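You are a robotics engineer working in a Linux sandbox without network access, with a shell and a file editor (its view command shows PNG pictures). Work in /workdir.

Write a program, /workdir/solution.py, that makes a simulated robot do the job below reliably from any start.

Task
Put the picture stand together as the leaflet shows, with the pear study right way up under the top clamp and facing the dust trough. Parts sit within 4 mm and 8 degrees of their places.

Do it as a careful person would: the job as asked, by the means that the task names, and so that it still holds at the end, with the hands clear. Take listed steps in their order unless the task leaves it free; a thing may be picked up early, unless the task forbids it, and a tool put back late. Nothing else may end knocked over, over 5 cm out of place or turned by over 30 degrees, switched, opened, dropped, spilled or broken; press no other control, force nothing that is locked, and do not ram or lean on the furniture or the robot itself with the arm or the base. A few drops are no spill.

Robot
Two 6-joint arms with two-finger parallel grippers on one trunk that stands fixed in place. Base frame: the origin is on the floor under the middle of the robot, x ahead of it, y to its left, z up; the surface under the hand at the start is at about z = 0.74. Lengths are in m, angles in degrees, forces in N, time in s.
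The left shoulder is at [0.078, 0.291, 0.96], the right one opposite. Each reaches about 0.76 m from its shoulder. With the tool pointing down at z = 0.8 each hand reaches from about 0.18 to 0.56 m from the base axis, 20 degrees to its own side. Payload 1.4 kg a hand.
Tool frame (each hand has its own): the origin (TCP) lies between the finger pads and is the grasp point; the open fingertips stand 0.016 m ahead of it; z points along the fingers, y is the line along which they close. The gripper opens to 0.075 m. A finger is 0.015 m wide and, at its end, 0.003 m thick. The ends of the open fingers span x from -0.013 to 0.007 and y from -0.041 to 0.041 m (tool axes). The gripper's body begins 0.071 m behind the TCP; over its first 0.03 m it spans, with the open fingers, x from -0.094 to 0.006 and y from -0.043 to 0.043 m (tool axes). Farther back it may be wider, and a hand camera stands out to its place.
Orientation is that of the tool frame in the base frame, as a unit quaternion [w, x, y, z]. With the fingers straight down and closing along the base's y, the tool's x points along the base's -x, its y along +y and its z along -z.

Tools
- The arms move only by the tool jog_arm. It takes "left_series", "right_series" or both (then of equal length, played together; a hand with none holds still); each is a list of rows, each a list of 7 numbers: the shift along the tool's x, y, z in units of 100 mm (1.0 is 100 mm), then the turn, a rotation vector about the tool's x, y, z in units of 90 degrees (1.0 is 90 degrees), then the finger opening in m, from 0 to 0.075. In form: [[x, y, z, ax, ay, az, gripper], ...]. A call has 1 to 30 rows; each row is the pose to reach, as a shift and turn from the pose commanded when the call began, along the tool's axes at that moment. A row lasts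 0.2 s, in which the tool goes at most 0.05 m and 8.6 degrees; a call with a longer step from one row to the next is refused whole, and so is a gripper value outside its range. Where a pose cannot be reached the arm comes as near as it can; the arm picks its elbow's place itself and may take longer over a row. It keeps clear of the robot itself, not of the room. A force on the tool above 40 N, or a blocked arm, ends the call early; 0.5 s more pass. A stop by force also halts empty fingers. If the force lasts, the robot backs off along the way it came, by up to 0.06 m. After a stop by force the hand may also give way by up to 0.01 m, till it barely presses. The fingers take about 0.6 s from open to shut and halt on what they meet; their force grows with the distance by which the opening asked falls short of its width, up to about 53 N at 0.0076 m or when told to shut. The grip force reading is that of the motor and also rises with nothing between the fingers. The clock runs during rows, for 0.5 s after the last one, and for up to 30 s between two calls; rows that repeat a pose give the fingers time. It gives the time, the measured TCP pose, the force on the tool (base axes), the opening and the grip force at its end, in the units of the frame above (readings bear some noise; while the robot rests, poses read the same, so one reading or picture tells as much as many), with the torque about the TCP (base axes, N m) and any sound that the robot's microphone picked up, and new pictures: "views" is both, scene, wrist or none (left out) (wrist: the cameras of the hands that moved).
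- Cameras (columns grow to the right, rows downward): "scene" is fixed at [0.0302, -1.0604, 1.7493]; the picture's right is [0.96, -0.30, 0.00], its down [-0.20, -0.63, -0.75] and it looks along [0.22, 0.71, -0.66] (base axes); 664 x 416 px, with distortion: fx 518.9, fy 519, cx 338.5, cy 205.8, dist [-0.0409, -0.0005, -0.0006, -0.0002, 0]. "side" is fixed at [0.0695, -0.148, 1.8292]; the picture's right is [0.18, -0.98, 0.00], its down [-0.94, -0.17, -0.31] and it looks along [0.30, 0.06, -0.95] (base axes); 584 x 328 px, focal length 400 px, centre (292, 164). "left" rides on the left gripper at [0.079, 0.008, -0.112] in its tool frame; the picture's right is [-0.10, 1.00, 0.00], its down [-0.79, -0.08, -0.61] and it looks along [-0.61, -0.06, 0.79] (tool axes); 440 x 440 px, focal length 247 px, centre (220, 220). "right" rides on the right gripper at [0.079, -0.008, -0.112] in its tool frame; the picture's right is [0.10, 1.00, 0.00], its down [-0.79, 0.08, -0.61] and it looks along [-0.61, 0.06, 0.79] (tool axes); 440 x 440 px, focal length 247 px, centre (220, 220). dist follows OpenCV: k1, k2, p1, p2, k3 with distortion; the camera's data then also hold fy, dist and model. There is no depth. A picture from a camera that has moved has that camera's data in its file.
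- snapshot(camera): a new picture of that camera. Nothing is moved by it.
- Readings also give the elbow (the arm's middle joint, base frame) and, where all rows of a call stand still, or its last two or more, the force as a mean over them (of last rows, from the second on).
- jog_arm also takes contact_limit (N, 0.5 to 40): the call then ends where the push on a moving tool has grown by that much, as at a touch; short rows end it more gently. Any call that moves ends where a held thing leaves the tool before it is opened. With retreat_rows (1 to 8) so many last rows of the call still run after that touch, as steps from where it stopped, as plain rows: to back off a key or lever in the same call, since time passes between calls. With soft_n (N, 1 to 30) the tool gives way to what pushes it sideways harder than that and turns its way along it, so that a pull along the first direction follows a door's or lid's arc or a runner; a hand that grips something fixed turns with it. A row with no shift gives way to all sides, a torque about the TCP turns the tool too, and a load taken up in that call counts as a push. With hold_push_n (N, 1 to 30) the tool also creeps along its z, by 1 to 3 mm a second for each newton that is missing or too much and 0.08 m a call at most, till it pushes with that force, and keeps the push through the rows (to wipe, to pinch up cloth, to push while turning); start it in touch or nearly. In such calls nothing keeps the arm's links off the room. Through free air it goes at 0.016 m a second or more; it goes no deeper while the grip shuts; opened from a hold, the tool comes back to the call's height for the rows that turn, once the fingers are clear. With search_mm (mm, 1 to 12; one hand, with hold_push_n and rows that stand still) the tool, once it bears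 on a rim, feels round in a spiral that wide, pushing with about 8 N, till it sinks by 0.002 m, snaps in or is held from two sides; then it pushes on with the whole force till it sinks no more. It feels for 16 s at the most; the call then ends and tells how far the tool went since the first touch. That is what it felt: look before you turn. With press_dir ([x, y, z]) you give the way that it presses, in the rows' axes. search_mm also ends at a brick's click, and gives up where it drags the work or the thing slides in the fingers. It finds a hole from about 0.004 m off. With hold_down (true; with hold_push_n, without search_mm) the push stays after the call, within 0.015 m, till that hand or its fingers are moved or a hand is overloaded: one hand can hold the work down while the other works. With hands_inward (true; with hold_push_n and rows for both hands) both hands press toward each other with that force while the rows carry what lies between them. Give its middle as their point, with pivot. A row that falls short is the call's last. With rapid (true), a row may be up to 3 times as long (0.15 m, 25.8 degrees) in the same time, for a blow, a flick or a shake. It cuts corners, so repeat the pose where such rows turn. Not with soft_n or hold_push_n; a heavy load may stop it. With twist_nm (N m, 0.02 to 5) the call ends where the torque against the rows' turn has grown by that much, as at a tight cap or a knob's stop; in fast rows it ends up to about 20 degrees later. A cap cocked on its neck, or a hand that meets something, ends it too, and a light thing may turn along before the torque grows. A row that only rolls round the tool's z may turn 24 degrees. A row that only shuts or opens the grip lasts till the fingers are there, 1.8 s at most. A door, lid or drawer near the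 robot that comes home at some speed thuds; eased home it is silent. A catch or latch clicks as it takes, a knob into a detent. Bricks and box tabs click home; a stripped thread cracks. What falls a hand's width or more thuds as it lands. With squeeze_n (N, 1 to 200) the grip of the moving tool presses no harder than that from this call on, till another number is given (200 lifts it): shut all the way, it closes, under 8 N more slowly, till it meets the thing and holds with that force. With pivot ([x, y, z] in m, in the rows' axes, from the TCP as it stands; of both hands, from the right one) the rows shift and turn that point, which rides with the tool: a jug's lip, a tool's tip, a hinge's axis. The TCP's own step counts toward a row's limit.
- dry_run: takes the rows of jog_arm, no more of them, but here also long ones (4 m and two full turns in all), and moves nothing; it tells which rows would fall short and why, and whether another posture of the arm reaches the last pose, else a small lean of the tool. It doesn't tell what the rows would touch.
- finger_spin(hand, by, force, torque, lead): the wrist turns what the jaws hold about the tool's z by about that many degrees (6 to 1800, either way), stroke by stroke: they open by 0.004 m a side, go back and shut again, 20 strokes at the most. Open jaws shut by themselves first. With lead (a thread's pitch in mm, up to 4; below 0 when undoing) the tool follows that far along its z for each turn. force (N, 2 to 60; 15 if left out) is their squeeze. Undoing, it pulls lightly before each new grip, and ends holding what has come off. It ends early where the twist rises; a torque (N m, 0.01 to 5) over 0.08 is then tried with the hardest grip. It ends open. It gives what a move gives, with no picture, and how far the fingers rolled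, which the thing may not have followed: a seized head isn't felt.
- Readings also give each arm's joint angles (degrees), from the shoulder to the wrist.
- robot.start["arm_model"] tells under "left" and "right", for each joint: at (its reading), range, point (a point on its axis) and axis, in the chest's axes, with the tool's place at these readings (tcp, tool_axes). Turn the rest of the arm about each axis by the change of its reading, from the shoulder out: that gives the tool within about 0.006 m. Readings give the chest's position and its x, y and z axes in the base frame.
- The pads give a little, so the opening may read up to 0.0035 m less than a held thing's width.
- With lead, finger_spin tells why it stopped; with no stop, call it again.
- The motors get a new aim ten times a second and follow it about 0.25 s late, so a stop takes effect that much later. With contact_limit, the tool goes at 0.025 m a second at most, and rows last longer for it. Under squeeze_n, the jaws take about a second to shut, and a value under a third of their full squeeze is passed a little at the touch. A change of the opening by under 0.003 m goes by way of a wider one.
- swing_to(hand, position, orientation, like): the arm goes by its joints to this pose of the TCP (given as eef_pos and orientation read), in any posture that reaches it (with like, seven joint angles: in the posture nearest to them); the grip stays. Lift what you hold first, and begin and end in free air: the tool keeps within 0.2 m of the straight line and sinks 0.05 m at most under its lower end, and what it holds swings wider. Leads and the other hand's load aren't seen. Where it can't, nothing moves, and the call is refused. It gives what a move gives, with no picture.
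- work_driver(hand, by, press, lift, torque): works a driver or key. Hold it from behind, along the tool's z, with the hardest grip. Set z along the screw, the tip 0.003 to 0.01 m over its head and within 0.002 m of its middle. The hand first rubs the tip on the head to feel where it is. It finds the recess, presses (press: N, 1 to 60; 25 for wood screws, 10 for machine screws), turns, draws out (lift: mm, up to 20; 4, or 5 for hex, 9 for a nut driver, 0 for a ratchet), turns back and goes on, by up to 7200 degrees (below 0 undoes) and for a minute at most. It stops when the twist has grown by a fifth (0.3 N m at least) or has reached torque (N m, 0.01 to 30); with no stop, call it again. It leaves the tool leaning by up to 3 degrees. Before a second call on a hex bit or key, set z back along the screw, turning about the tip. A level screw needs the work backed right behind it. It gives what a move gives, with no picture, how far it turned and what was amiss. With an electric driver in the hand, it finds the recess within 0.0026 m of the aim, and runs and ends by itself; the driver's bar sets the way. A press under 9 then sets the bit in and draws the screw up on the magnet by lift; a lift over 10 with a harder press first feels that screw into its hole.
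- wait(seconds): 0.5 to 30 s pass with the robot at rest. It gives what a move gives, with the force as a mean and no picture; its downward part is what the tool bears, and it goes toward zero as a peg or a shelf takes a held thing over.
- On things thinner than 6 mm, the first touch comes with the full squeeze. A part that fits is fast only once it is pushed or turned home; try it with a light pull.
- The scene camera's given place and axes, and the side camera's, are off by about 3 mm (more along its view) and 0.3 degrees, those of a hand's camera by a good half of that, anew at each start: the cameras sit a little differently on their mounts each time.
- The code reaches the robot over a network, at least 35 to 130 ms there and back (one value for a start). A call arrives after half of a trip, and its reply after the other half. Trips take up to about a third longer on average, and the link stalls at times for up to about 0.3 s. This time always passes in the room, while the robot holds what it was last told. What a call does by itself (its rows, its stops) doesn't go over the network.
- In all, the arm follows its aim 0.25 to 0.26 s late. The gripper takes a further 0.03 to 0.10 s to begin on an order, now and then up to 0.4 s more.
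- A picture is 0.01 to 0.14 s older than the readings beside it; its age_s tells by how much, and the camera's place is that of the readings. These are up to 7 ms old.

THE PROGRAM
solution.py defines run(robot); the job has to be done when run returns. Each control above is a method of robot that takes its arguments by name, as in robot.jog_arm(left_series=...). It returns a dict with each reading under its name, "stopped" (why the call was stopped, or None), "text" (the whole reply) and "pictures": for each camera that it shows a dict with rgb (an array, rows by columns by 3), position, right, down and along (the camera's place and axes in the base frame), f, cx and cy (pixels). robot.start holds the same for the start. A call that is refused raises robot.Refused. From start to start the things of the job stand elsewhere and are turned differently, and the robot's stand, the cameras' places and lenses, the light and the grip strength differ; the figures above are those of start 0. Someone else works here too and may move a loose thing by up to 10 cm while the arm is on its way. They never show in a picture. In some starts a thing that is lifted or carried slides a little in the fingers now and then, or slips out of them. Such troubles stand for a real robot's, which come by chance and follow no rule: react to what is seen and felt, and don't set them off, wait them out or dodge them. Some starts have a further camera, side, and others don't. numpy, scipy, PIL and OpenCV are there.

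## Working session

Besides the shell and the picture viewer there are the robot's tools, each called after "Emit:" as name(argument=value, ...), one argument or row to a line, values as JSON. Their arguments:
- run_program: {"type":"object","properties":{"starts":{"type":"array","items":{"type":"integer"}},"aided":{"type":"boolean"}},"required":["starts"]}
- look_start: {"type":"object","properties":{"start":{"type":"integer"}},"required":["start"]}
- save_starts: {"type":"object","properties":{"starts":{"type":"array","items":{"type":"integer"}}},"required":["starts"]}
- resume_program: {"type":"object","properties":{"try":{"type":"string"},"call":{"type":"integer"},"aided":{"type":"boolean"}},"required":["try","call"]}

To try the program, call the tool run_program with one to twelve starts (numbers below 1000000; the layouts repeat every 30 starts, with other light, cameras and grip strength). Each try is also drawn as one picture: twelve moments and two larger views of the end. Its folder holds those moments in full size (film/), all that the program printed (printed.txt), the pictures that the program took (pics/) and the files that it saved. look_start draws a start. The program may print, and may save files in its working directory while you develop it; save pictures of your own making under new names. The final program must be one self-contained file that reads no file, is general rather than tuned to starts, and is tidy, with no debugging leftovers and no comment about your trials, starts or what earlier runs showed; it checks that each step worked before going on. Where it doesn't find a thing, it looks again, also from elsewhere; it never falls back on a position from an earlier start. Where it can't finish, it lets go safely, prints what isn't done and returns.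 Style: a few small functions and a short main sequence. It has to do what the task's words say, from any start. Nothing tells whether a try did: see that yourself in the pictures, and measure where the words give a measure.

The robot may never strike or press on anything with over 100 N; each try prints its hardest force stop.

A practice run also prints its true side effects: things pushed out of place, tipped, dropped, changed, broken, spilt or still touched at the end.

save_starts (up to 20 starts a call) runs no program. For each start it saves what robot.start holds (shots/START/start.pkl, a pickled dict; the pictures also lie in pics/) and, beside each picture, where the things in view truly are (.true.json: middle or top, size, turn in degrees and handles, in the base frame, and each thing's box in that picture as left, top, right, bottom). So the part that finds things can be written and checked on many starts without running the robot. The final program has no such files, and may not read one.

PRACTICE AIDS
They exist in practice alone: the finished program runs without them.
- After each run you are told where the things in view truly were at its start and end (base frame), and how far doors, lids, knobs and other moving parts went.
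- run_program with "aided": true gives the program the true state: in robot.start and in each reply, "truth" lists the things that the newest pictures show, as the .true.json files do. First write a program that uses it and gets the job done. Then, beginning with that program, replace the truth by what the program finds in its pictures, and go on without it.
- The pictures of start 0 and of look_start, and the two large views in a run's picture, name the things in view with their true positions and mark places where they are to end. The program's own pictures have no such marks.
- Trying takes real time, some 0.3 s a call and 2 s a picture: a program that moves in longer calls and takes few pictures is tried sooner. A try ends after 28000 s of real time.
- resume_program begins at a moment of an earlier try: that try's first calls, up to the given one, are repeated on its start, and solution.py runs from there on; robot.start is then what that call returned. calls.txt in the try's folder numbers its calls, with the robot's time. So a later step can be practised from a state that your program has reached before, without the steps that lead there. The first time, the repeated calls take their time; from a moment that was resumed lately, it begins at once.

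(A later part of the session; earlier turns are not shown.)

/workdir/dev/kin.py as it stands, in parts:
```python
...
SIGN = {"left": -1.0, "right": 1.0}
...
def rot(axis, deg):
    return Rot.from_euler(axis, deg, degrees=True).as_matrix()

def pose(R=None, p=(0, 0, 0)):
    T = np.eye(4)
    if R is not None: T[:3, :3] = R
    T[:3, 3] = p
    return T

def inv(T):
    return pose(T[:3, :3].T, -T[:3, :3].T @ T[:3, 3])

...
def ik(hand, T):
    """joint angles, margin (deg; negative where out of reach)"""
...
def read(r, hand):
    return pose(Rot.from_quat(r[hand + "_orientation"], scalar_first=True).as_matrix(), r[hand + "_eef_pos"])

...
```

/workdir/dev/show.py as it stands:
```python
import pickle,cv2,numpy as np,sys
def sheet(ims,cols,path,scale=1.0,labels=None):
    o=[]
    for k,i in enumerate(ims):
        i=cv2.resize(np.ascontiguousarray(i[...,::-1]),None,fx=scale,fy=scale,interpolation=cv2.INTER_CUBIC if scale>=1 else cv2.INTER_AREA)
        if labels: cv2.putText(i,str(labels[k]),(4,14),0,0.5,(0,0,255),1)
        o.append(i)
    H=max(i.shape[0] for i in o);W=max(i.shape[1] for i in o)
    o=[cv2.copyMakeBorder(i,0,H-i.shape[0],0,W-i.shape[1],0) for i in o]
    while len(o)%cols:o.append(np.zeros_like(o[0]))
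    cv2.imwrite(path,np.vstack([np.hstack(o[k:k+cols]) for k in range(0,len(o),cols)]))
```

View /workdir/pics/m1.png

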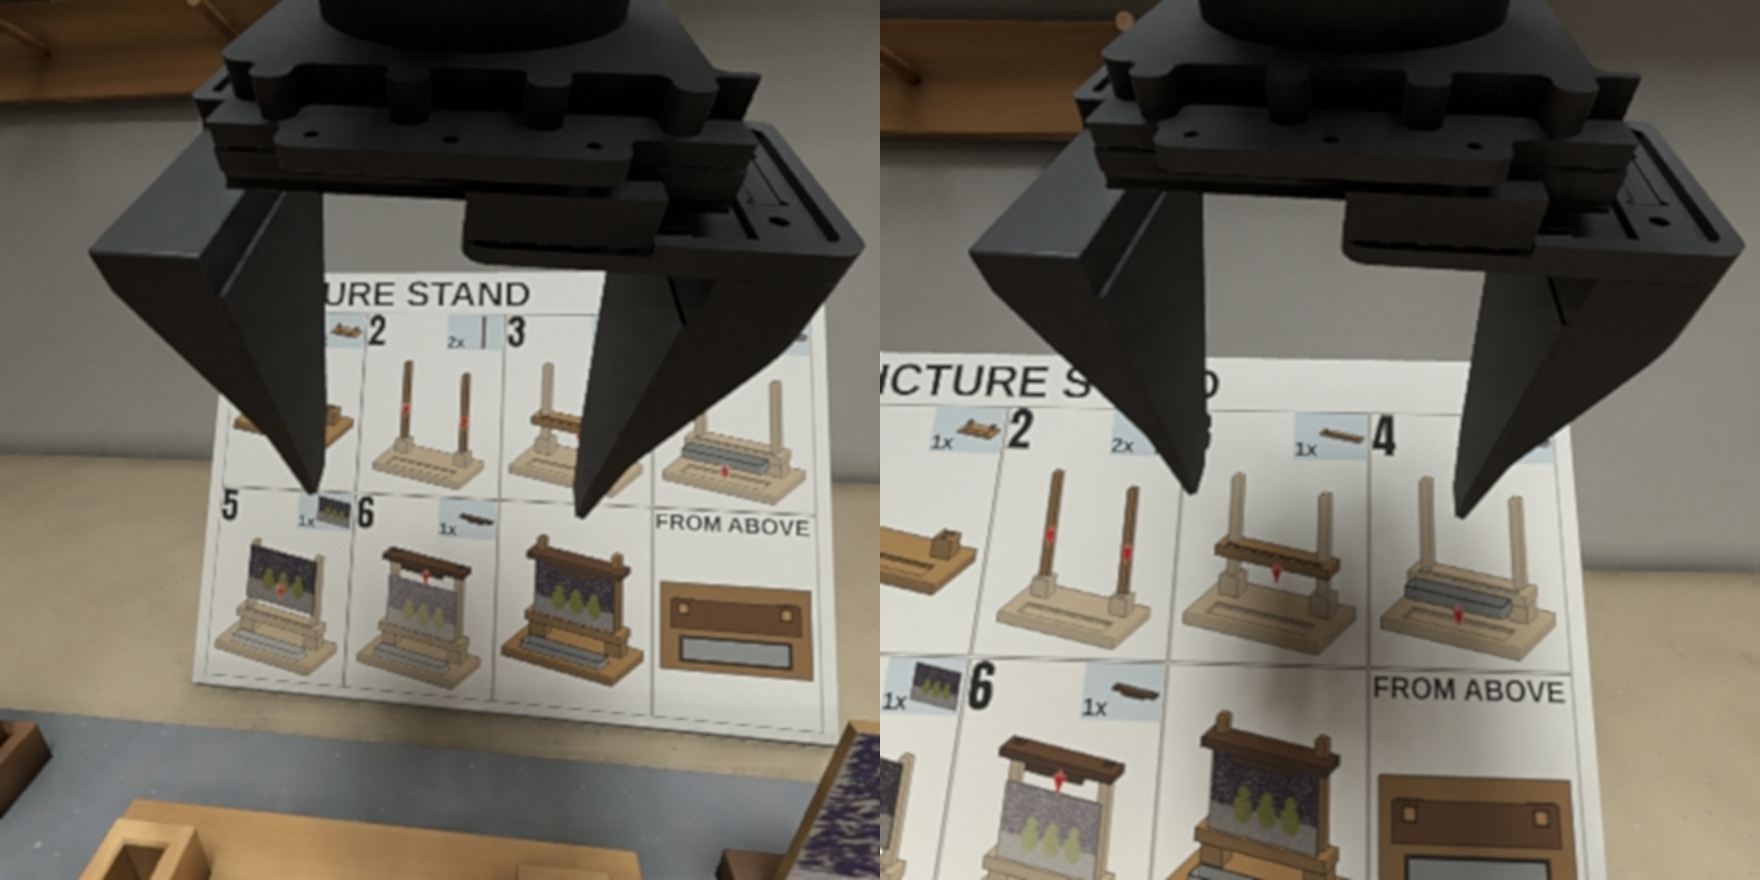

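View /workdir/pics/m2.png

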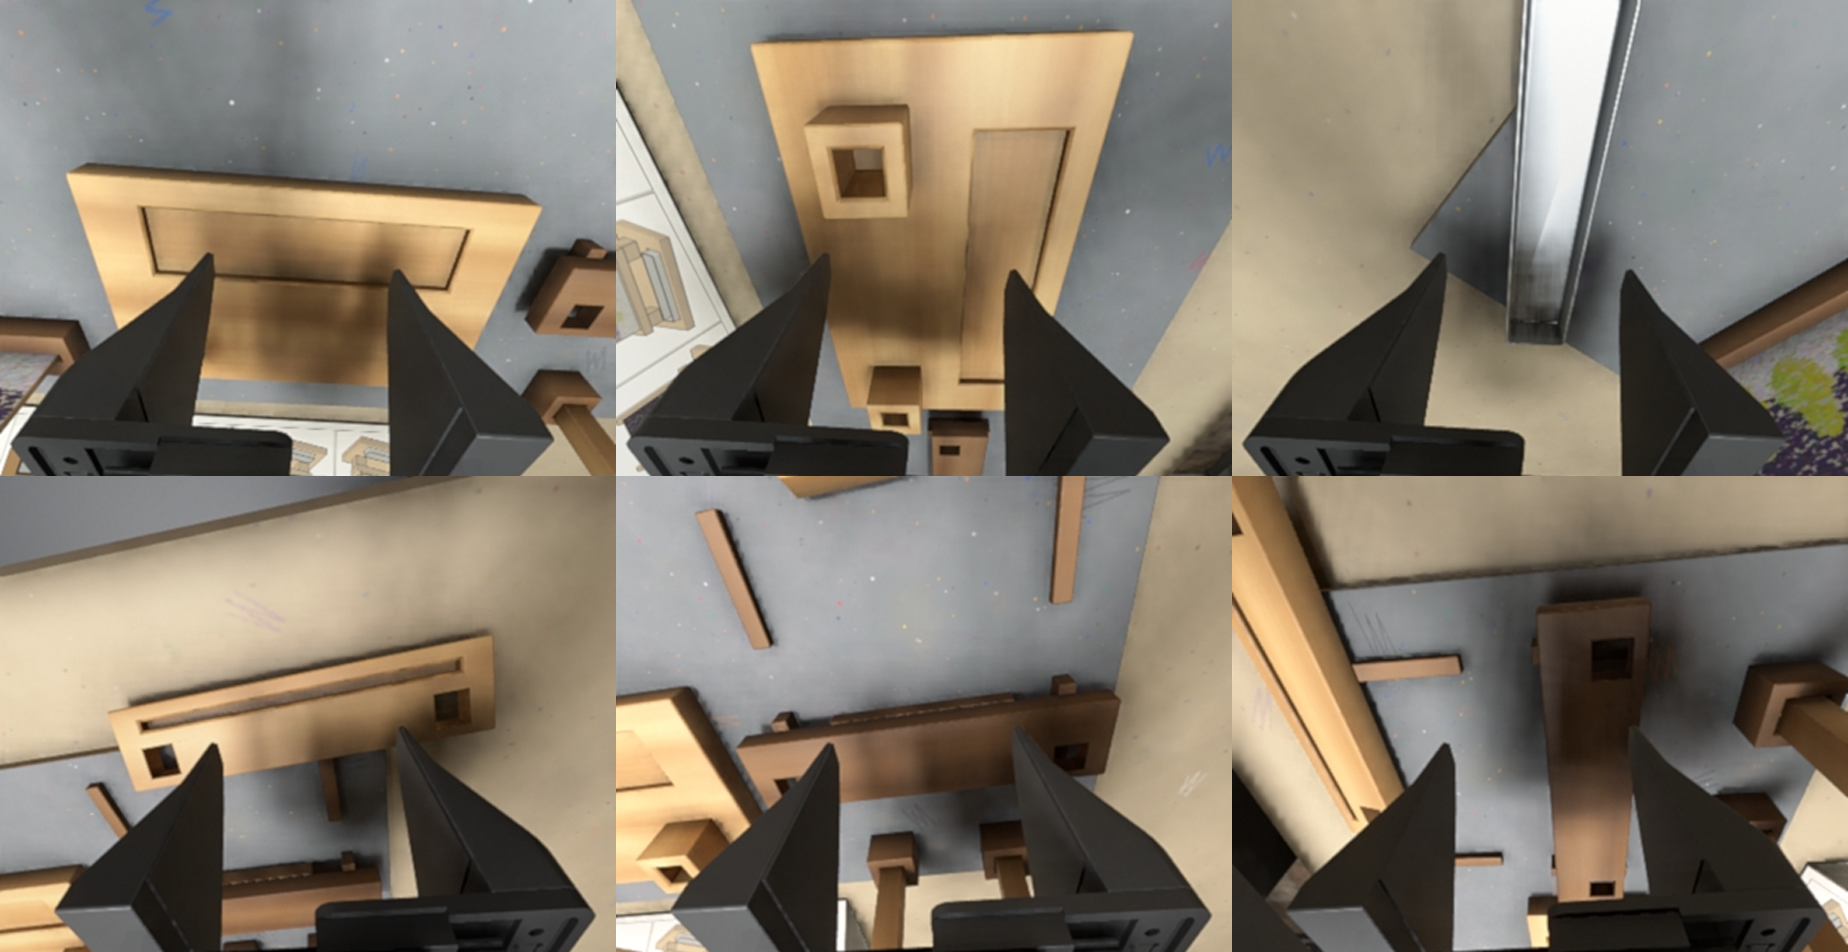

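```bash
cd /workdir; python3 -c "
import sys;sys.path.insert(0,'dev')
from show import *
L={t:r['pictures'][c]['rgb'] for t,c,r in pickle.load(open('runs/003_start0/log.pkl','rb'))}
o=[]
for t in ('ledge2','g0.050','g0.018','g0.000'):
    i=(255*(L[t][160:]/255.)**0.55).astype('uint8')
    i=cv2.resize(i,None,fx=2,fy=2,interpolation=cv2.INTER_CUBIC)
    for x in range(0,440,20):
        for y in range(160,440,20): cv2.circle(i,(2*x,2*(y-160)),1 if (x%100 or y%100) else 3,(255,0,0),-1)
    o.append(i)
sheet(o,2,'pics/m1.png',1)
"; python3 -c "
import cv2;print(cv2.imread('/workdir/runs/003_start0/film/05_14s.png').shape,cv2.imread('/workdir/runs/003_start0/film.png').shape)"
```

```text
(400, 640, 3) (1000, 1280, 3)
```

View /workdir/pics/m1.png

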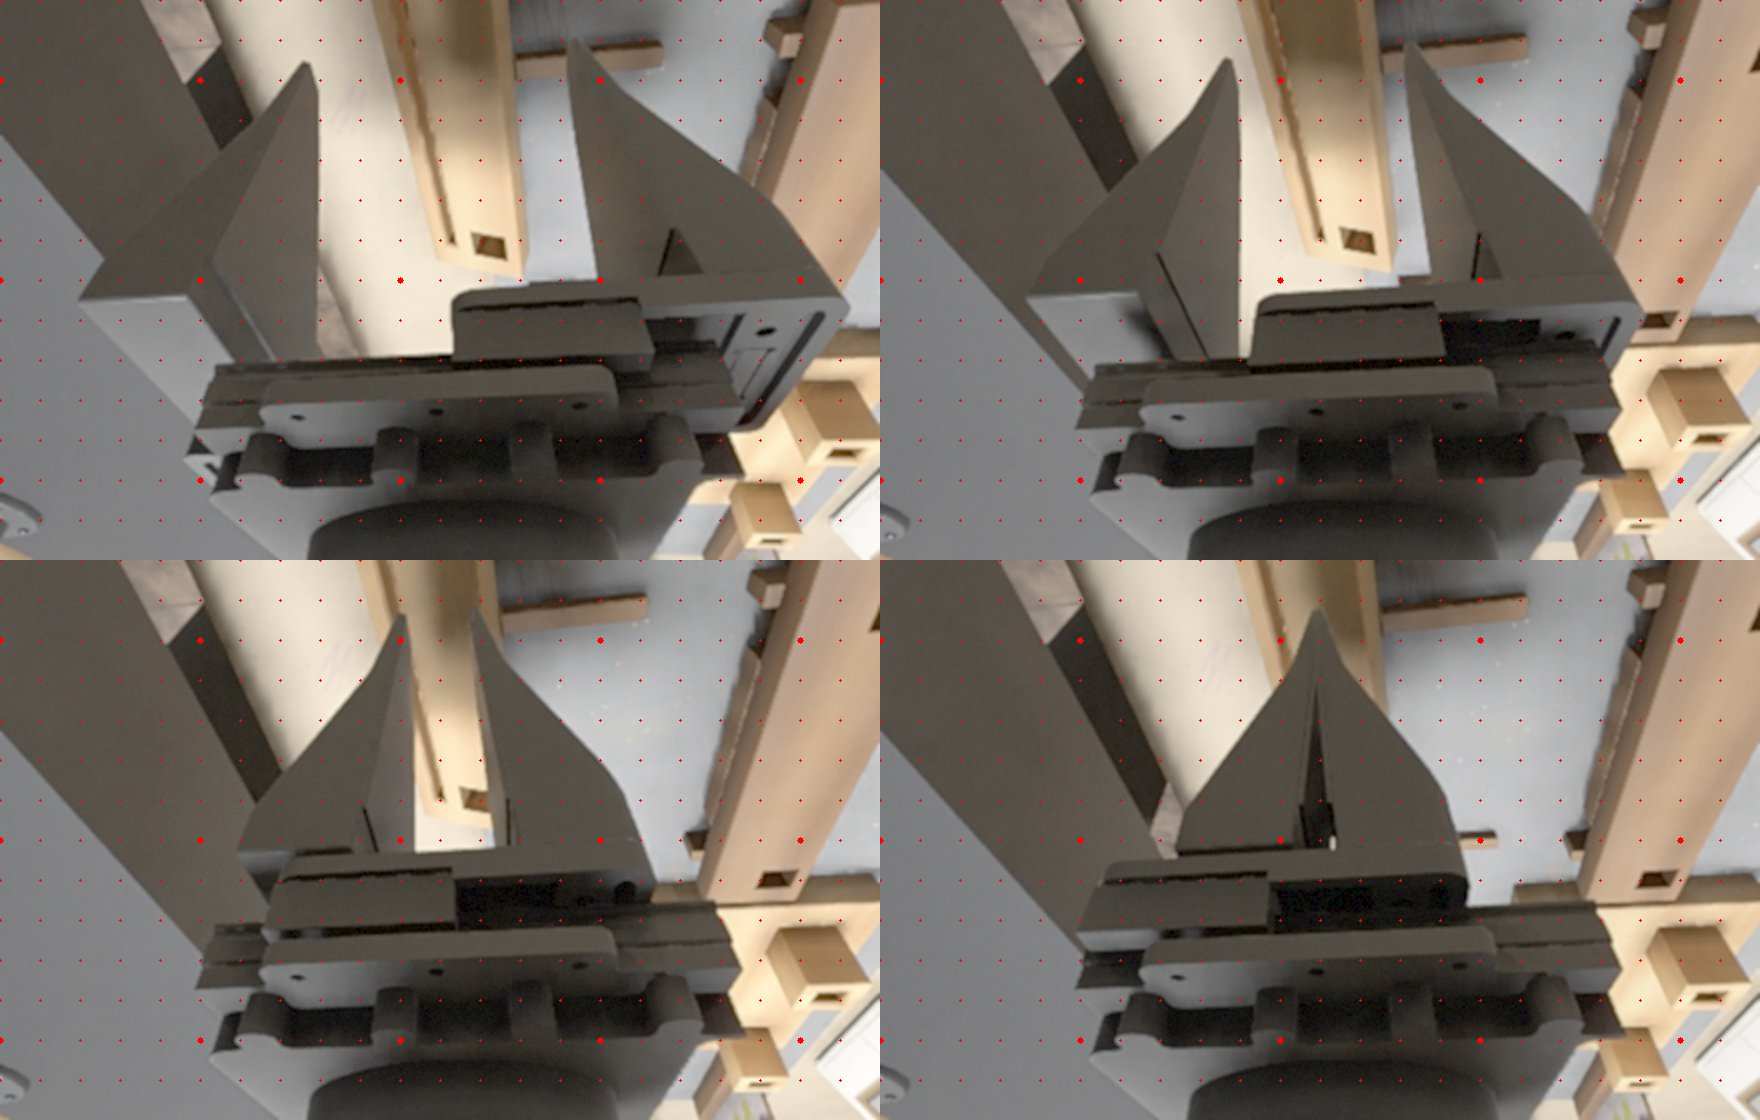

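View /workdir/runs/003_start0/film.png

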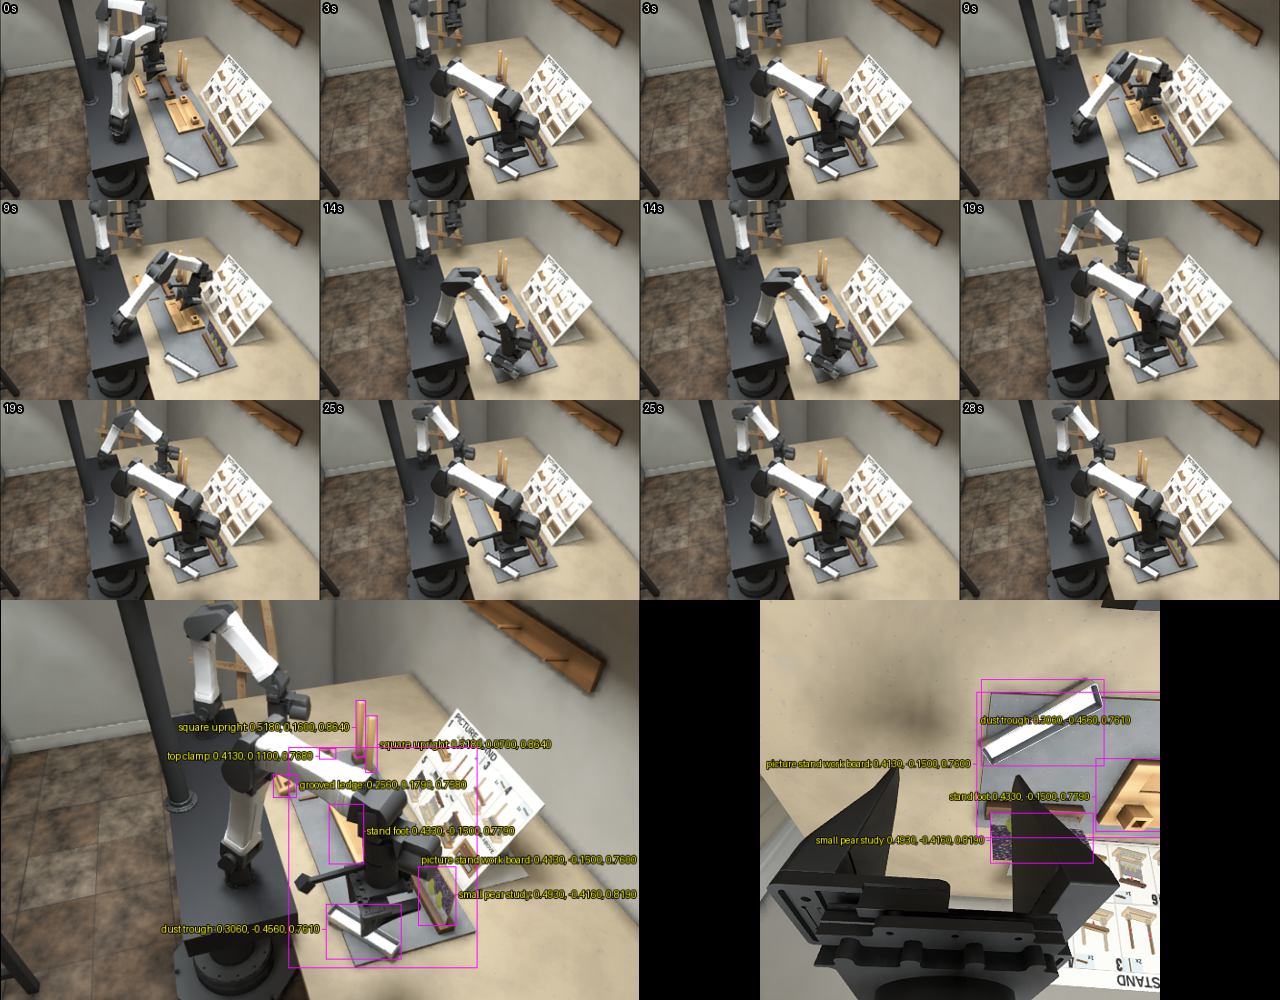

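```bash
cd /workdir; python3 -c "
exec(open('dev/kin.py').read())
from scipy.optimize import least_squares
np.set_printoptions(precision=4,suppress=True,linewidth=200)
st=pickle.load(open('shots/0/start.pkl','rb'));p=st['pictures']['left']
M=inv(inv(read(st,'left'))@pose(np.c_[p['right'],p['down'],p['along']],p['position']))
G=[.075,.05,.018,0]
for n,s,uv in [('tip',-1,[(153,191.5),(174,189.5),(201,187)]),('B',-1,[(159,204),(179,202.5)]),('C',-1,[(40,309.5),(73.5,308),(119,306),(148.5,304.5)]),('D',-1,[(52,290),(82,289),(123.5,288),(152.5,286)]),('E',-1,[(137.5,217.5),(160.5,216),(190.5,214)]),('F',-1,[(158.5,340),(179,340)]),
 ('tip',1,[(287,180),(265,181.5),(236.5,184.5)]),('C',1,[(424.5,314),(381,316),(328.5,322.5),(294,322.5)]),('D',1,[(387.5,262.5),(351,265),(310,272.5),(281.5,275)]),('car',1,[(226.5,310),(189,311.5),(141.5,315),(112.5,316)])]:
  def f(x):
    P=np.array([x+[0,s*g/2,0] for g in G[:len(uv)]])@M[:3,:3].T+M[:3,3]
    return (P[:,:2]/P[:,2:]*246.7+220-uv).ravel()
  r=least_squares(f,[0,0,-.02]);print(n,s,r.x,np.abs(r.fun).max().round(1))
"

```

```text
tip -1 [ 0.0082 -0.0011  0.0134] 0.2
B -1 [-0.0018 -0.0002  0.0146] 0.1
C -1 [ 0.0103 -0.023  -0.0641] 1.6
D -1 [ 0.0095 -0.024  -0.0558] 2.4
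E -1 [ 0.0047 -0.0059 -0.0071] 0.4
F -1 [-0.0645 -0.0059 -0.0385] 0.5
tip 1 [0.0087 0.0016 0.0122] 0.3
C 1 [ 0.0072  0.024  -0.0713] 2.4
D 1 [ 0.0062  0.0242 -0.051 ] 3.1
car 1 [ 0.0084 -0.0342 -0.0667] 1.2
```

```bash
cd /workdir; cat > dev/vis.py <<'EOF'
def apply(T, P):
    return P @ np.swapaxes(T[..., :3, :3], -1, -2) + T[..., None, :3, 3]

def twist(v):
    v = np.asarray(v, float); T = np.tile(np.eye(4), v.shape[:-1] + (1, 1))
    T[..., :3, :3] = Rot.from_rotvec(v[..., 3:]).as_matrix(); T[..., :3, 3] = v[..., :3]
    return T

def untwist(T):
    return np.r_[T[:3, 3], Rot.from_matrix(T[:3, :3]).as_rotvec()]

def box(x0, x1, y0, y1, z0, z1):
    return np.array([[x0, y0, z0], [x1, y1, z1]]) / 1000.0

def post(x, y, side, z0, z1):
    return box(x - side / 2, x + side / 2, y - side / 2, y + side / 2, z0, z1)

def carve(solids, holes):
    for hole in holes:
        rest = []
        for b in solids:
            if (np.minimum(b[1], hole[1]) <= np.maximum(b[0], hole[0])).any():
                rest.append(b); continue
            b = b.copy()
            for axis in (1, 0, 2):
                for end in (0, 1):
                    if b[0, axis] < hole[end, axis] < b[1, axis]:
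                        rest.append(b.copy()); rest[-1][1 - end, axis] = b[end, axis] = hole[end, axis]
        solids = rest
    return np.array(solids)

class Shape:
    def __init__(self, solids, holes=(), step=0.003):
        self.boxes = carve(list(solids), holes)
        rows = []
        for b in self.boxes:
            for a in range(3):
                i, j = (a + 1) % 3, (a + 2) % 3
                st = step * (4 if b[1,a]-b[0,a] > 0.28 else 1)
                t = np.arange(np.ceil((b[0, a] + 0.001) / st), np.floor((b[1, a] - 0.001) / st) + 0.5) * st
                for u in b[:, i]:
                    for v in b[:, j]:
                        r = np.zeros((len(t), 4)); r[:, a], r[:, i], r[:, j], r[:, 3] = t, u, v, a
                        rows.append(r)
        rows = np.unique(np.vstack(rows).round(6), axis=0)
        P, a = rows[:, :3], rows[:, 3].astype(int)
        E = np.eye(3)
        quads = np.array([s * E[(a + 1) % 3] + t * E[(a + 2) % 3] for s in (-1, 1) for t in (-1, 1)])
        full = np.array([self.distance(P + 1e-4 * q) <= 0 for q in quads])
        n = full.sum(0); keep = (n == 1) | (n == 3)
        self.points, self.along, self.convex = P[keep], E[a[keep]], n[keep] == 1
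        self.out = -(quads * full[..., None]).sum(0)[keep]

    def distance(self, P):
        d = np.maximum(self.boxes[:, 0] - P[..., None, :], P[..., None, :] - self.boxes[:, 1])
        return np.linalg.norm(np.maximum(d, 0), axis=-1).min(-1)

    def blocks(self, eye, P):
        ray = 1 / (P - eye + 1e-12)
        a, b = (self.boxes[:, 0] - eye) * ray[:, None], (self.boxes[:, 1] - eye) * ray[:, None]
        near, far = np.minimum(a, b).max(-1), np.maximum(a, b).min(-1)
        return ((near < far) & (near < 1) & (far > 0)).any(1)

FINGER = [(0.016, -0.005, 0.003), (-0.007, -0.029, 0.006), (-0.052, -0.082, 0.0245), (-0.072, -0.094, 0.0245)]

class View:
    def __init__(self, pic, tool, width):
        self.rgb = pic["rgb"].astype(np.float32)
        self.f, self.c = pic["f"], np.array([pic["cx"], pic["cy"]]) - 0.5
        self.told = pose(Rot.from_matrix(np.c_[pic["right"], pic["down"], pic["along"]]).as_matrix(), pic["position"])
        self.cam = self.told.copy(); self.mount = inv(tool) @ self.told
        m = np.zeros(self.rgb.shape[:2], np.uint8)
        hulls = [[(x, s * (width / 2 + y), z) for z, back, thick in pair for x in (0.008, back) for y in (0, thick)] for s in (-1, 1) for pair in zip(FINGER, FINGER[1:])]
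        hulls.append([(x, y, z) for x in (0.008, -0.094) for y in (-0.043, 0.043) for z in (-0.062, -0.125)])
        for h in hulls:
            cv2.fillConvexPoly(m, cv2.convexHull(self.pixel(apply(inv(self.mount), np.array(h))).round().astype(np.int32)), 1)
        self.free = cv2.erode(1 - m, np.ones((9, 9), np.uint8), borderValue=0) > 0

    def pixel(self, Q):
        return Q[..., :2] / np.maximum(Q[..., 2:], 1e-3) * self.f + self.c

    def is_free(self, uv):
        i = np.clip(uv.round(), 0, np.array(self.free.shape[::-1]) - 1).astype(int)
        return self.free[i[..., 1], i[..., 0]]

    def visible(self, scene, name):
        shape, T = scene[name]
        P = apply(T, shape.points + 0.0002 * shape.out); Q = apply(inv(self.cam), P)
        idx = np.flatnonzero((Q[:, 2] > 0.02) & self.is_free(self.pixel(Q)))
        for other, U in scene.values():
            V = inv(U)
            idx = idx[~other.blocks((V @ self.cam)[:3, 3], apply(V, P[idx]))]
        return idx

    def edge_lines(self, shape, T, idx):
        M = inv(self.cam) @ T
        Q, D = apply(M, shape.points[idx]), shape.along[idx] @ M[:3, :3].T
        t = D[:, :2] * Q[:, 2:] - Q[:, :2] * D[:, 2:]
        n = np.c_[-t[:, 1], t[:, 0]] / (np.linalg.norm(t, axis=1, keepdims=True) + 1e-12)
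        return Q, self.pixel(Q), n

    def sample(self, uv):
        uv = uv.astype(np.float32)
        return cv2.remap(self.rgb, uv[..., 0], uv[..., 1], cv2.INTER_CUBIC, borderMode=cv2.BORDER_REPLICATE)

    def nearest_edge(self, uv, n, reach):
        t = np.arange(-reach - 1, reach + 1.01, 0.5)
        at = uv[:, None] + t[:, None] * n[:, None]; side = (n[:, ::-1] * [1, -1])[:, None]
        prof = sum(self.sample(at + k * side) for k in (-1, 0, 1)) / 3
        g = np.linalg.norm(prof[:, 2:] - prof[:, :-2], axis=-1); t = t[1:-1]
        rel = g / (prof[:, 1:-1].mean(-1) + 40)
        peak = (g[:, 1:-1] >= g[:, :-2]) & (g[:, 1:-1] > g[:, 2:]) & self.is_free(at[:, 2:-2])
        score = peak * (rel / (rel + 0.15))[:, 1:-1] * np.exp(-0.5 * (t[1:-1] / (0.7 * reach)) ** 2)
        k = score.argmax(1) + 1; i = np.arange(len(k))
        a, b, c = g[i, k - 1], g[i, k], g[i, k + 1]
        off = t[k] + 0.25 * np.clip((a - c) / np.minimum(a - 2 * b + c, -1e-6), -1, 1)
        return off, np.clip((rel[i, k] - 0.025) / 0.075, 0, 1) * (score.max(1) > 0)

    def edge_maps(self, blur):
        if not hasattr(self, "maps"):
            im = cv2.GaussianBlur(self.rgb, (0, 0), 0.8)
            gx, gy = cv2.Sobel(im, -1, 1, 0) / 8, cv2.Sobel(im, -1, 0, 1) / 8
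            xx, yy, xy = (gx * gx).sum(-1), (gy * gy).sum(-1), (gx * gy).sum(-1)
            rel = np.sqrt(np.hypot(xx - yy, 2 * xy)) / (im.mean(-1) + 40); ang = np.arctan2(2 * xy, xx - yy)
            s = np.clip((rel - 0.02) / 0.08, 0, 1) * self.free
            self.maps = {0: [s * np.exp(4 * (np.cos(ang - 2 * np.pi * k / 12) - 1)) for k in range(12)]}
        if blur not in self.maps:
            k = cv2.getStructuringElement(cv2.MORPH_ELLIPSE, (2 * (blur // 2) + 1,) * 2)
            self.maps[blur] = np.array([cv2.GaussianBlur(cv2.dilate(m.astype(np.float32), k), (0, 0), blur * 0.6) * self.free for m in self.maps[0]])
        return self.maps[blur]

    def match(self, M, P, D, blur):
        """edge agreement for many poses M (thing in the camera's frame)"""
        Q, E = apply(M, P), D @ np.swapaxes(M[:, :3, :3], 1, 2)
        t = E[..., :2] * Q[..., 2:] - Q[..., :2] * E[..., 2:]
        k = np.round(np.arctan2(t[..., 0], -t[..., 1]) / np.pi * 12).astype(int) % 12
        i = np.clip(self.pixel(Q) + 0.5, 0, np.array(self.free.shape[::-1]) - 1).astype(int)
        return self.edge_maps(blur)[k, i[..., 1], i[..., 0]].mean(-1)

def draw(view, scene, scale=2, names=None, crop=None):
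    im = cv2.resize((255 * (view.rgb / 255) ** 0.8).astype(np.uint8), None, fx=scale, fy=scale, interpolation=cv2.INTER_CUBIC)
    for k, name in enumerate(names or scene):
        idx = view.visible(scene, name)
        _, uv, _ = view.edge_lines(*scene[name], idx)
        for p in ((uv + 0.5) * scale - 0.5).round().astype(int):
            cv2.circle(im, tuple(map(int, p)), 1 if scale >= 1.5 else 0, [(0, 255, 0), (255, 0, 0), (0, 255, 255), (255, 0, 255), (0, 80, 255)][k % 5], -1)
    return im
EOF
cat > dev/t1.py <<'EOF'
import sys;sys.path.insert(0,'dev')
from show import *
exec(open('dev/kin.py').read());exec(open('dev/vis.py').read())
np.set_printoptions(precision=2,suppress=True,linewidth=200)
SH=dict(
 board=Shape([box(-150,150,-380,380,-10,0),post(105,220,38,0,30),post(105,310,38,0,30),box(65,95,-365,-165,0,24)]+[box(-135,-65,y-4,y+4,0,8) for y in (180,340)]+[box(-35,35,y-4,y+4,0,16) for y in (180,340)],
    [post(105,220,21,4,30),post(105,310,21,4,30),box(76,84,-357,-173,4,24)]),
 foot=Shape([box(-75,75,-125,125,0,22),post(35,-85,40,22,58),post(35,85,40,22,58)],[post(35,-85,21,10,58),post(35,85,21,10,58),box(-60,-15,-92,92,17,22)]),
 upright=Shape([post(0,0,18,-110,110)]), picture=Shape([box(-2.5,2.5,-90,90,-65,65)]),
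 ledge=Shape([box(-25,25,-108,108,-10,10)],[post(8,-85,21,-10,10),post(8,85,21,-10,10),box(-18,-10,-92,92,2,10)]),
 clamp=Shape([box(-25,25,-108,108,-2,14),box(-22,-17,-55,55,-14,-2)],[post(8,-85,21,-10,14),post(8,85,21,-10,14)]),
 trough=Shape([box(-20,20,-90,90,-11,11)],[box(-18,18,-88,88,-9,11)]))
def scene0():
    B=np.array([.413,-.15,.75])
    return dict(board=(SH['board'],pose(None,B)),foot=(SH['foot'],pose(None,B+[.02,0,0])),u1=(SH['upright'],pose(None,[.518,.07,.864])),u2=(SH['upright'],pose(None,[.518,.16,.864])),
      picture=(SH['picture'],pose(None,[.493,-.415,.819])),clamp=(SH['clamp'],pose(None,[.413,.11,.768])),ledge=(SH['ledge'],pose(rot('z',1)@rot('y',-18),[.256,.179,.758])),trough=(SH['trough'],pose(rot('z',36),[.306,-.456,.761])))
rng=np.random.default_rng(0)
def coarse(v,scene):
    P,D=[],[]
    for n,(s,T) in scene.items():
        i=v.visible(scene,n);i=i[s.convex[i]];P.append(apply(T,s.points[i]));D.append(s.along[i]@T[:3,:3].T)
    P,D=np.vstack(P),np.vstack(D);i=rng.permutation(len(P))[:300];P,D=P[i],D[i]
    sig=np.r_[[.006]*3,[.05]*3];X=np.zeros((1,6));tool=v.cam@inv(v.mount)
    for blur,k in ((12,1),(8,.35),(5,.2),(3,.1),(2,.05)):
        X=X[rng.integers(len(X),size=3000)]+rng.normal(size=(3000,6))*sig*k*([1]*6 if k==1 else [2,2,2,1,1,1])
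        M=inv(v.mount)@twist(X)@inv(tool);s=v.match(M,P,D,blur);o=np.argsort(-s)[:30];X=X[o]
    v.cam=inv(M[o[0]]);return s[o[0]]
def refine(v,scene):
    vis={n:v.visible(scene,n) for n in scene}
    for reach in (6,4,3,2,2,2):
        J,r,w=[],[],[]
        for nme,i in vis.items():
            if not len(i):continue
            Q,uv,n=v.edge_lines(*scene[nme],i);off,q=v.nearest_edge(uv,n,reach)
            g=np.c_[n,-(n*Q[:,:2]).sum(1)/Q[:,2]]*v.f/Q[:,2:]
            J.append(-np.c_[g,np.cross(Q,g)]);r.append(off);w.append(q/(1+(off/(reach/3))**2))
        J,r,w=np.vstack(J),np.hstack(r),np.hstack(w)
        v.cam=v.cam@twist(np.linalg.solve(J.T@(J*w[:,None])+np.eye(6)*1e3,J.T@(w*r)))
    return w.mean(),len(w)
def views(path,st):
    o=[]
    for t,c,r in pickle.load(open(path,'rb')):
        if c in SIGN and not t.startswith('g0'):
            m=View(st['pictures'][c],read(st,c),.075).mount
            p=r['pictures'][c];told=pose(np.c_[p['right'],p['down'],p['along']],p['position'])
            v=View(p,told@inv(m),.075);v.tag,v.hand,v.reply=t,c,r;o.append(v)
    return o
if __name__=='__main__':
    st=pickle.load(open('shots/0/start.pkl','rb'));sc=scene0();ims=[]
    for v in views('runs/003_start0/log.pkl',st):
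        t=time.time();s=coarse(v,sc);q=refine(v,sc)
        A,B=v.told@inv(v.mount),v.cam@inv(v.mount);e=untwist(inv(A)@B)
        print(v.tag,v.hand,round(s,2),np.array(q),'tool',e[:3]*1000,np.degrees(e[3:]),'base',(B-A)[:3,3]*1000,ik(v.hand,B)[0]-ik(v.hand,A)[0],round(time.time()-t,1))
        if v.tag in('foot','foot3','ledge','clamp','clamp2','away'):ims.append(draw(v,sc,1.5)[:480])
    sheet(ims,3,'pics/m1.png')
EOF
python3 dev/t1.py
```

```text
leaf right 0.51 [  0.53 328.  ] tool [ 3.1  16.44 -8.29] [-0.53 -4.73  2.76] base [-6.87 16.15  6.37] [ 2.43 -5.26  7.24 -6.52  1.63  4.5 ] 0.5<string>:138: RuntimeWarning: Mean of empty slice.
numpy/_core/_methods.py:136: RuntimeWarning: invalid value encountered in divide
  ret = um.true_divide(
Traceback (most recent call last):
  File "/workdir/dev/t1.py", line 51, in <module>
    t=time.time();s=coarse(v,sc);q=refine(v,sc)
                                   ~~~~~~^^^^^^
  File "/workdir/dev/t1.py", line 37, in refine
    J,r,w=np.vstack(J),np.hstack(r),np.hstack(w)
          ~~~~~~~~~^^^
ValueError: need at least one array to concatenate
```

View /workdir/pics/m1.png

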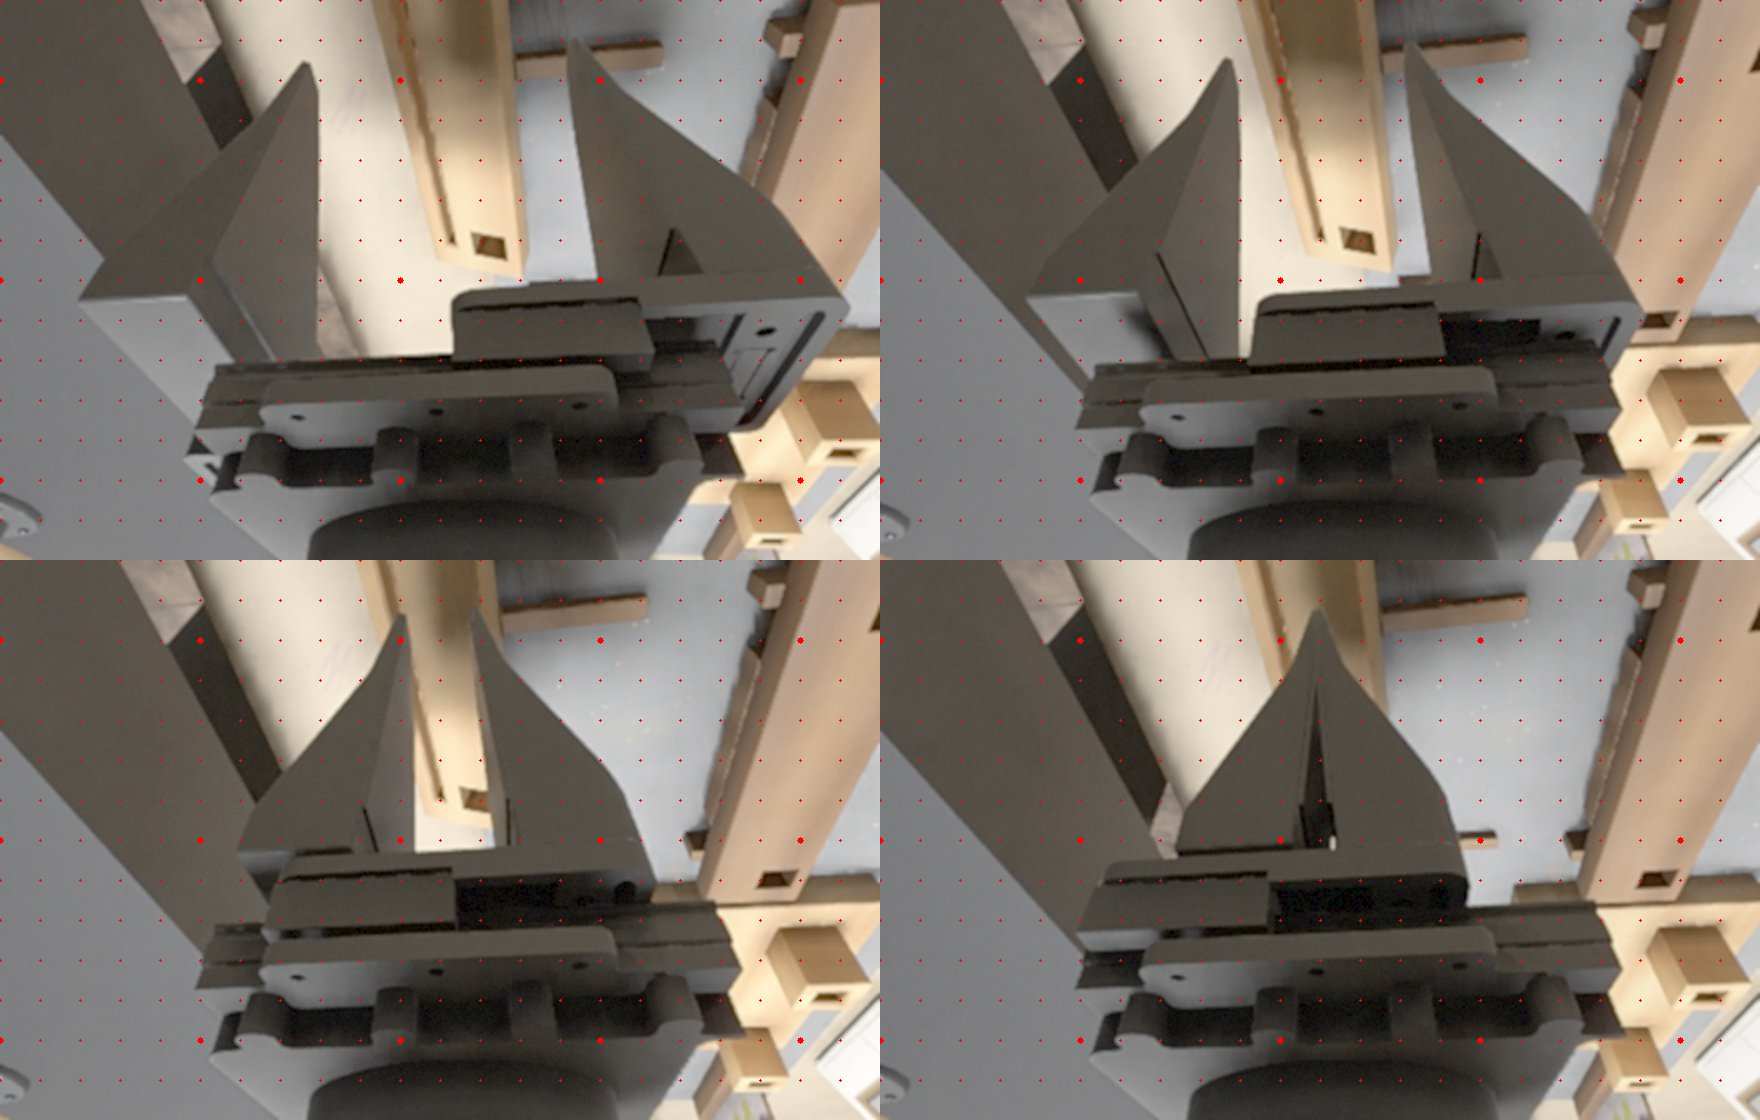

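```bash
cd /workdir; sed -i "s/not t.startswith('g0')/not t.startswith(('g0','leaf'))/" dev/t1.py; python3 dev/t1.py
```

```text
foot right 0.65 [  0.55 702.  ] tool [14.36  4.49 10.9 ] [-0.9  -1.6   3.01] base [-14.95   3.91 -10.32] [ 0.93 -3.58  8.02 -6.26 -0.25  3.92] 0.5
foot2 right 0.69 [  0.52 729.  ] tool [-0.17  7.46  8.34] [-1.67 -3.87  3.07] base [-2.35  7.38 -8.07] [ 0.59 -4.74  8.93 -8.47 -0.35  4.04] 0.4
foot3 right 0.63 [  0.41 518.  ] tool [-3.59  2.55  1.5 ] [-0.32 -1.43  4.11] base [-2.39  3.73 -1.43] [-0.16  0.17 -0.17 -0.31 -1.43  3.95] 0.4
pear right 0.57 [  0.55 715.  ] tool [ 0.95  2.28 -1.82] [ 2.31 -3.25  3.74] base [-2.3   0.87  1.84] [-0.46 -3.7   4.79 -5.02 -0.65  3.34] 0.4
trough right 0.56 [  0.45 710.  ] tool [ 5.46 -9.04  0.07] [-0.42 -1.75  1.81] base [  0.66 -10.54  -0.21] [-2.72  0.72 -1.35  0.19 -1.66 -0.9 ] 0.4
trough2 right 0.79 [  0.51 488.  ] tool [-5.95 -6.16 -0.3 ] [-4.15 -4.89  2.77] base [-1.04 -8.5   0.39] [-3.13 -4.19  5.26 -6.85 -2.82 -0.25] 0.4
away right 0.65 [  0.62 888.  ] tool [ 6.26 -9.71 -0.78] [ 2.97 -5.04  3.99] base [-6.78 -9.34  0.95] [-2.93 -4.4   4.8  -6.09 -1.56  1.09] 0.4
ledge left 0.73 [  0.51 868.  ] tool [-2.02  3.54  0.2 ] [-1.84  0.17  2.54] base [ 2.12  3.48 -0.22] [ 0.51  1.07 -1.12  1.    1.57 -2.03] 0.4
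clamp left 0.63 [  0.47 905.  ] tool [-5.55  4.77  1.37] [-0.98  1.    2.05] base [ 5.6   4.71 -1.34] [-0.59  2.03 -2.82  2.13  0.42 -2.64] 0.5
clamp2 left 0.61 [  0.46 856.  ] tool [0.42 2.27 1.96] [1.25 1.21 2.02] base [ 2.21  0.55 -1.99] [ 0.07  1.74 -1.98  1.93  0.42 -1.95] 0.5
ledge2 left 0.64 [  0.49 788.  ] tool [2.75 3.7  0.4 ] [1.87 0.88 2.22] base [ 3.69  2.74 -0.47] [-0.94  2.03 -1.84  1.86 -0.13 -3.17] 0.5
```

View /workdir/pics/m1.png

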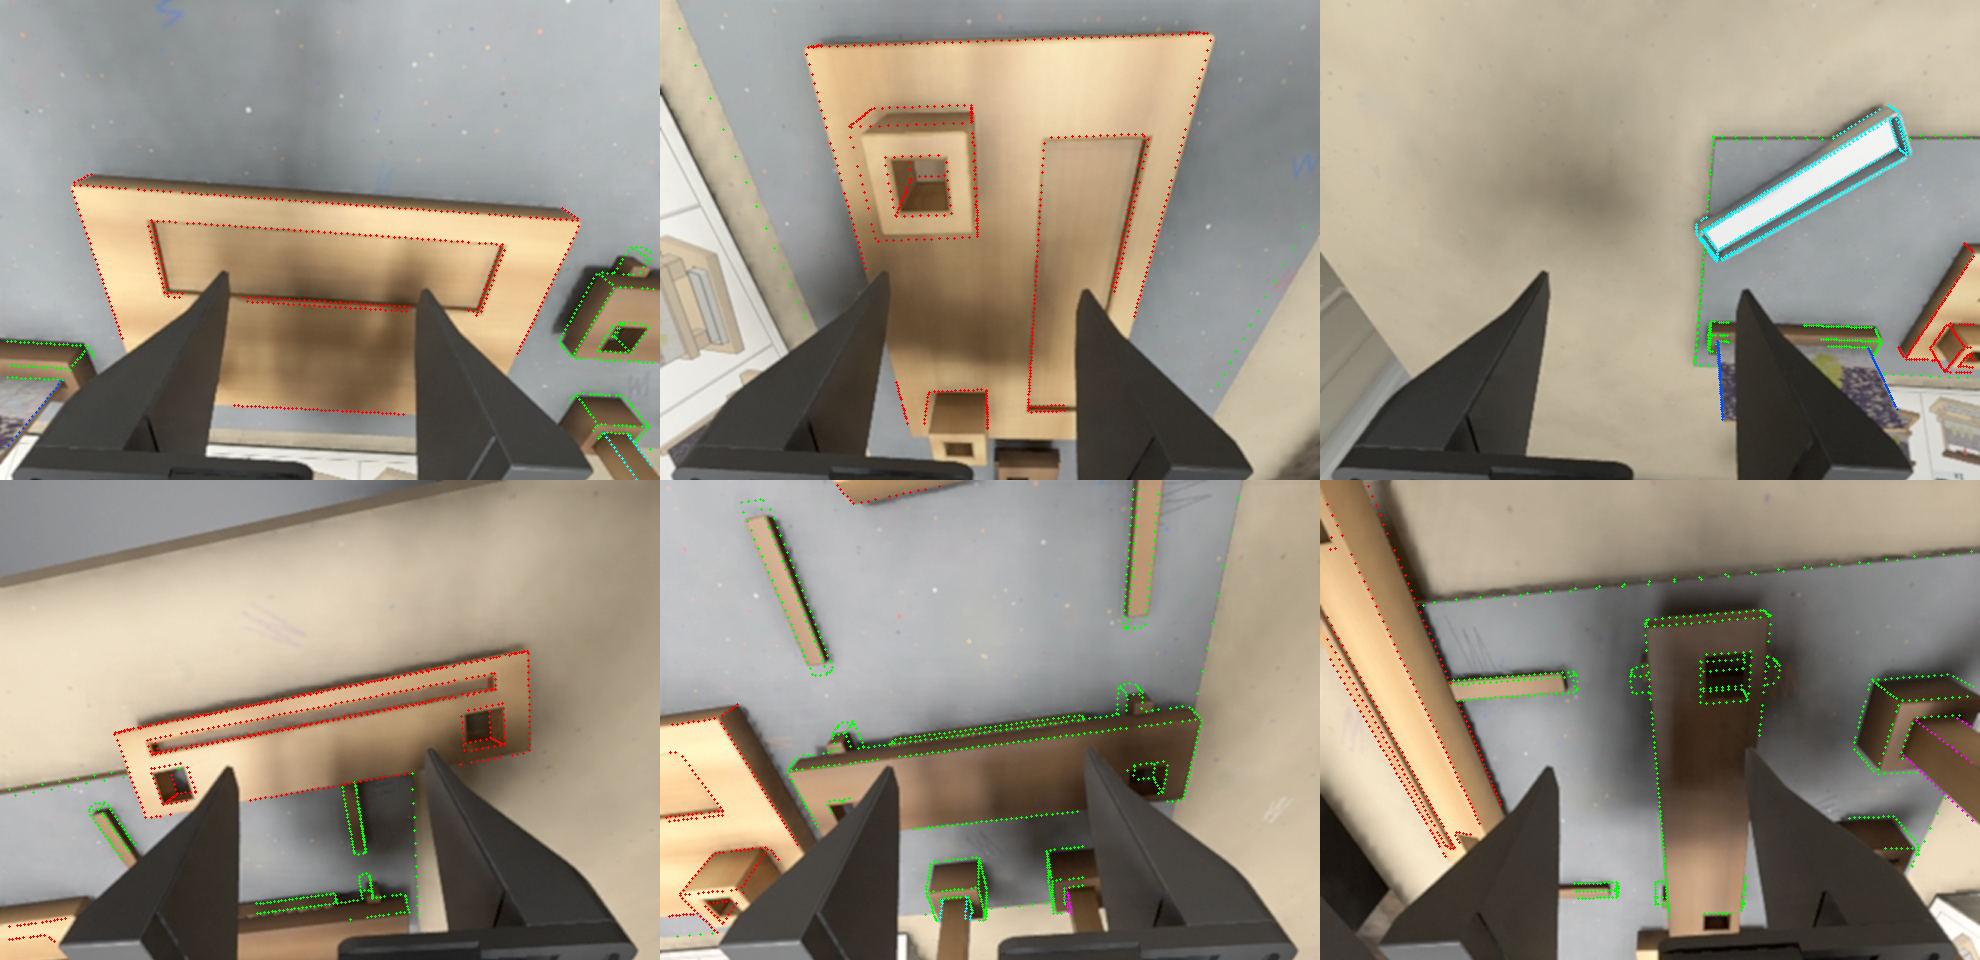

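```bash
cd /workdir; cat > dev/t2.py <<'EOF'
import pickle,json,numpy as np,cv2
np.set_printoptions(precision=3,suppress=True,linewidth=200)
for s in (0,1,2,3,7,9,10,15,16,21,28):
    st=pickle.load(open(f'shots/{s}/start.pkl','rb'));p=st['pictures']['side']
    b=[t for t in json.load(open(f'shots/{s}/pics/000_side.true.json'))['things'] if 'board' in t['name']][0]['centre']
    def hit(u,v,z):
        d=p['along']+p['right']*(u-p['cx'])/p['f']+p['down']*(v-p['cy'])/p['f'];return p['position']+d*(z-p['position'][2])/d[2]
    xs=np.arange(1.0,-0.1,-0.003);ys=np.arange(.7,-.8,-0.003)
    P=np.stack(np.broadcast_arrays(xs[:,None],ys[None],0.74),-1)-p['position']
    u=P@p['right']/(P@p['along'])*p['f']+p['cx'];v=P@p['down']/(P@p['along'])*p['f']+p['cy']
    im=cv2.remap(p['rgb'],u.astype('f'),v.astype('f'),1)
    for dx in (.2,.25):
      for dy in (-.3,-.2,-.1,0,.1,.2): cv2.circle(im,(int((.7-b[1]-dy)/.003),int((1-b[0]-dx)/.003)),1,(255,0,0),-1)
    globals().setdefault('o',[]).append(im[:300])
import sys;sys.path.insert(0,'dev')
from show import *
sheet(o[:9],3,'pics/m1.png')
st=pickle.load(open(f'shots/0/start.pkl','rb'))
def ray(c,u,v):
    p=st['pictures'][c];x,y=(u-p['cx'])/p['f'],(v-p['cy'])/p['f'];k=1-(p['dist'][0] if 'dist' in p else 0)*(x*x+y*y);return p['position'],p['along']+p['right']*x*k+p['down']*y*k
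def tri(a,b):
    (p,d),(q,e)=ray('side',*a),ray('scene',*b);t=np.linalg.lstsq(np.c_[d,-e],q-p,rcond=None)[0];return p+t[0]*d,q+t[1]*e
print(tri((284,2),(473,113)),tri((453,30),(566,217)),tri((277,124),(424,197)),tri((418,146),(503,306)),'pedestal',tri((420,278),(311,335)))
EOF
python3 dev/t2.py
```

```text
(array([ 0.742, -0.005,  1.006]), array([ 0.74 , -0.005,  1.004])) (array([ 0.745, -0.427,  0.994]), array([ 0.742, -0.426,  0.991])) (array([ 0.534, -0.018,  0.726]), array([ 0.612, -0.031,  0.757])) (array([ 0.541, -0.439,  0.724]), array([ 0.624, -0.456,  0.763])) pedestal (array([ 0.158, -0.444,  0.831]), array([ 0.161, -0.444,  0.832]))
```

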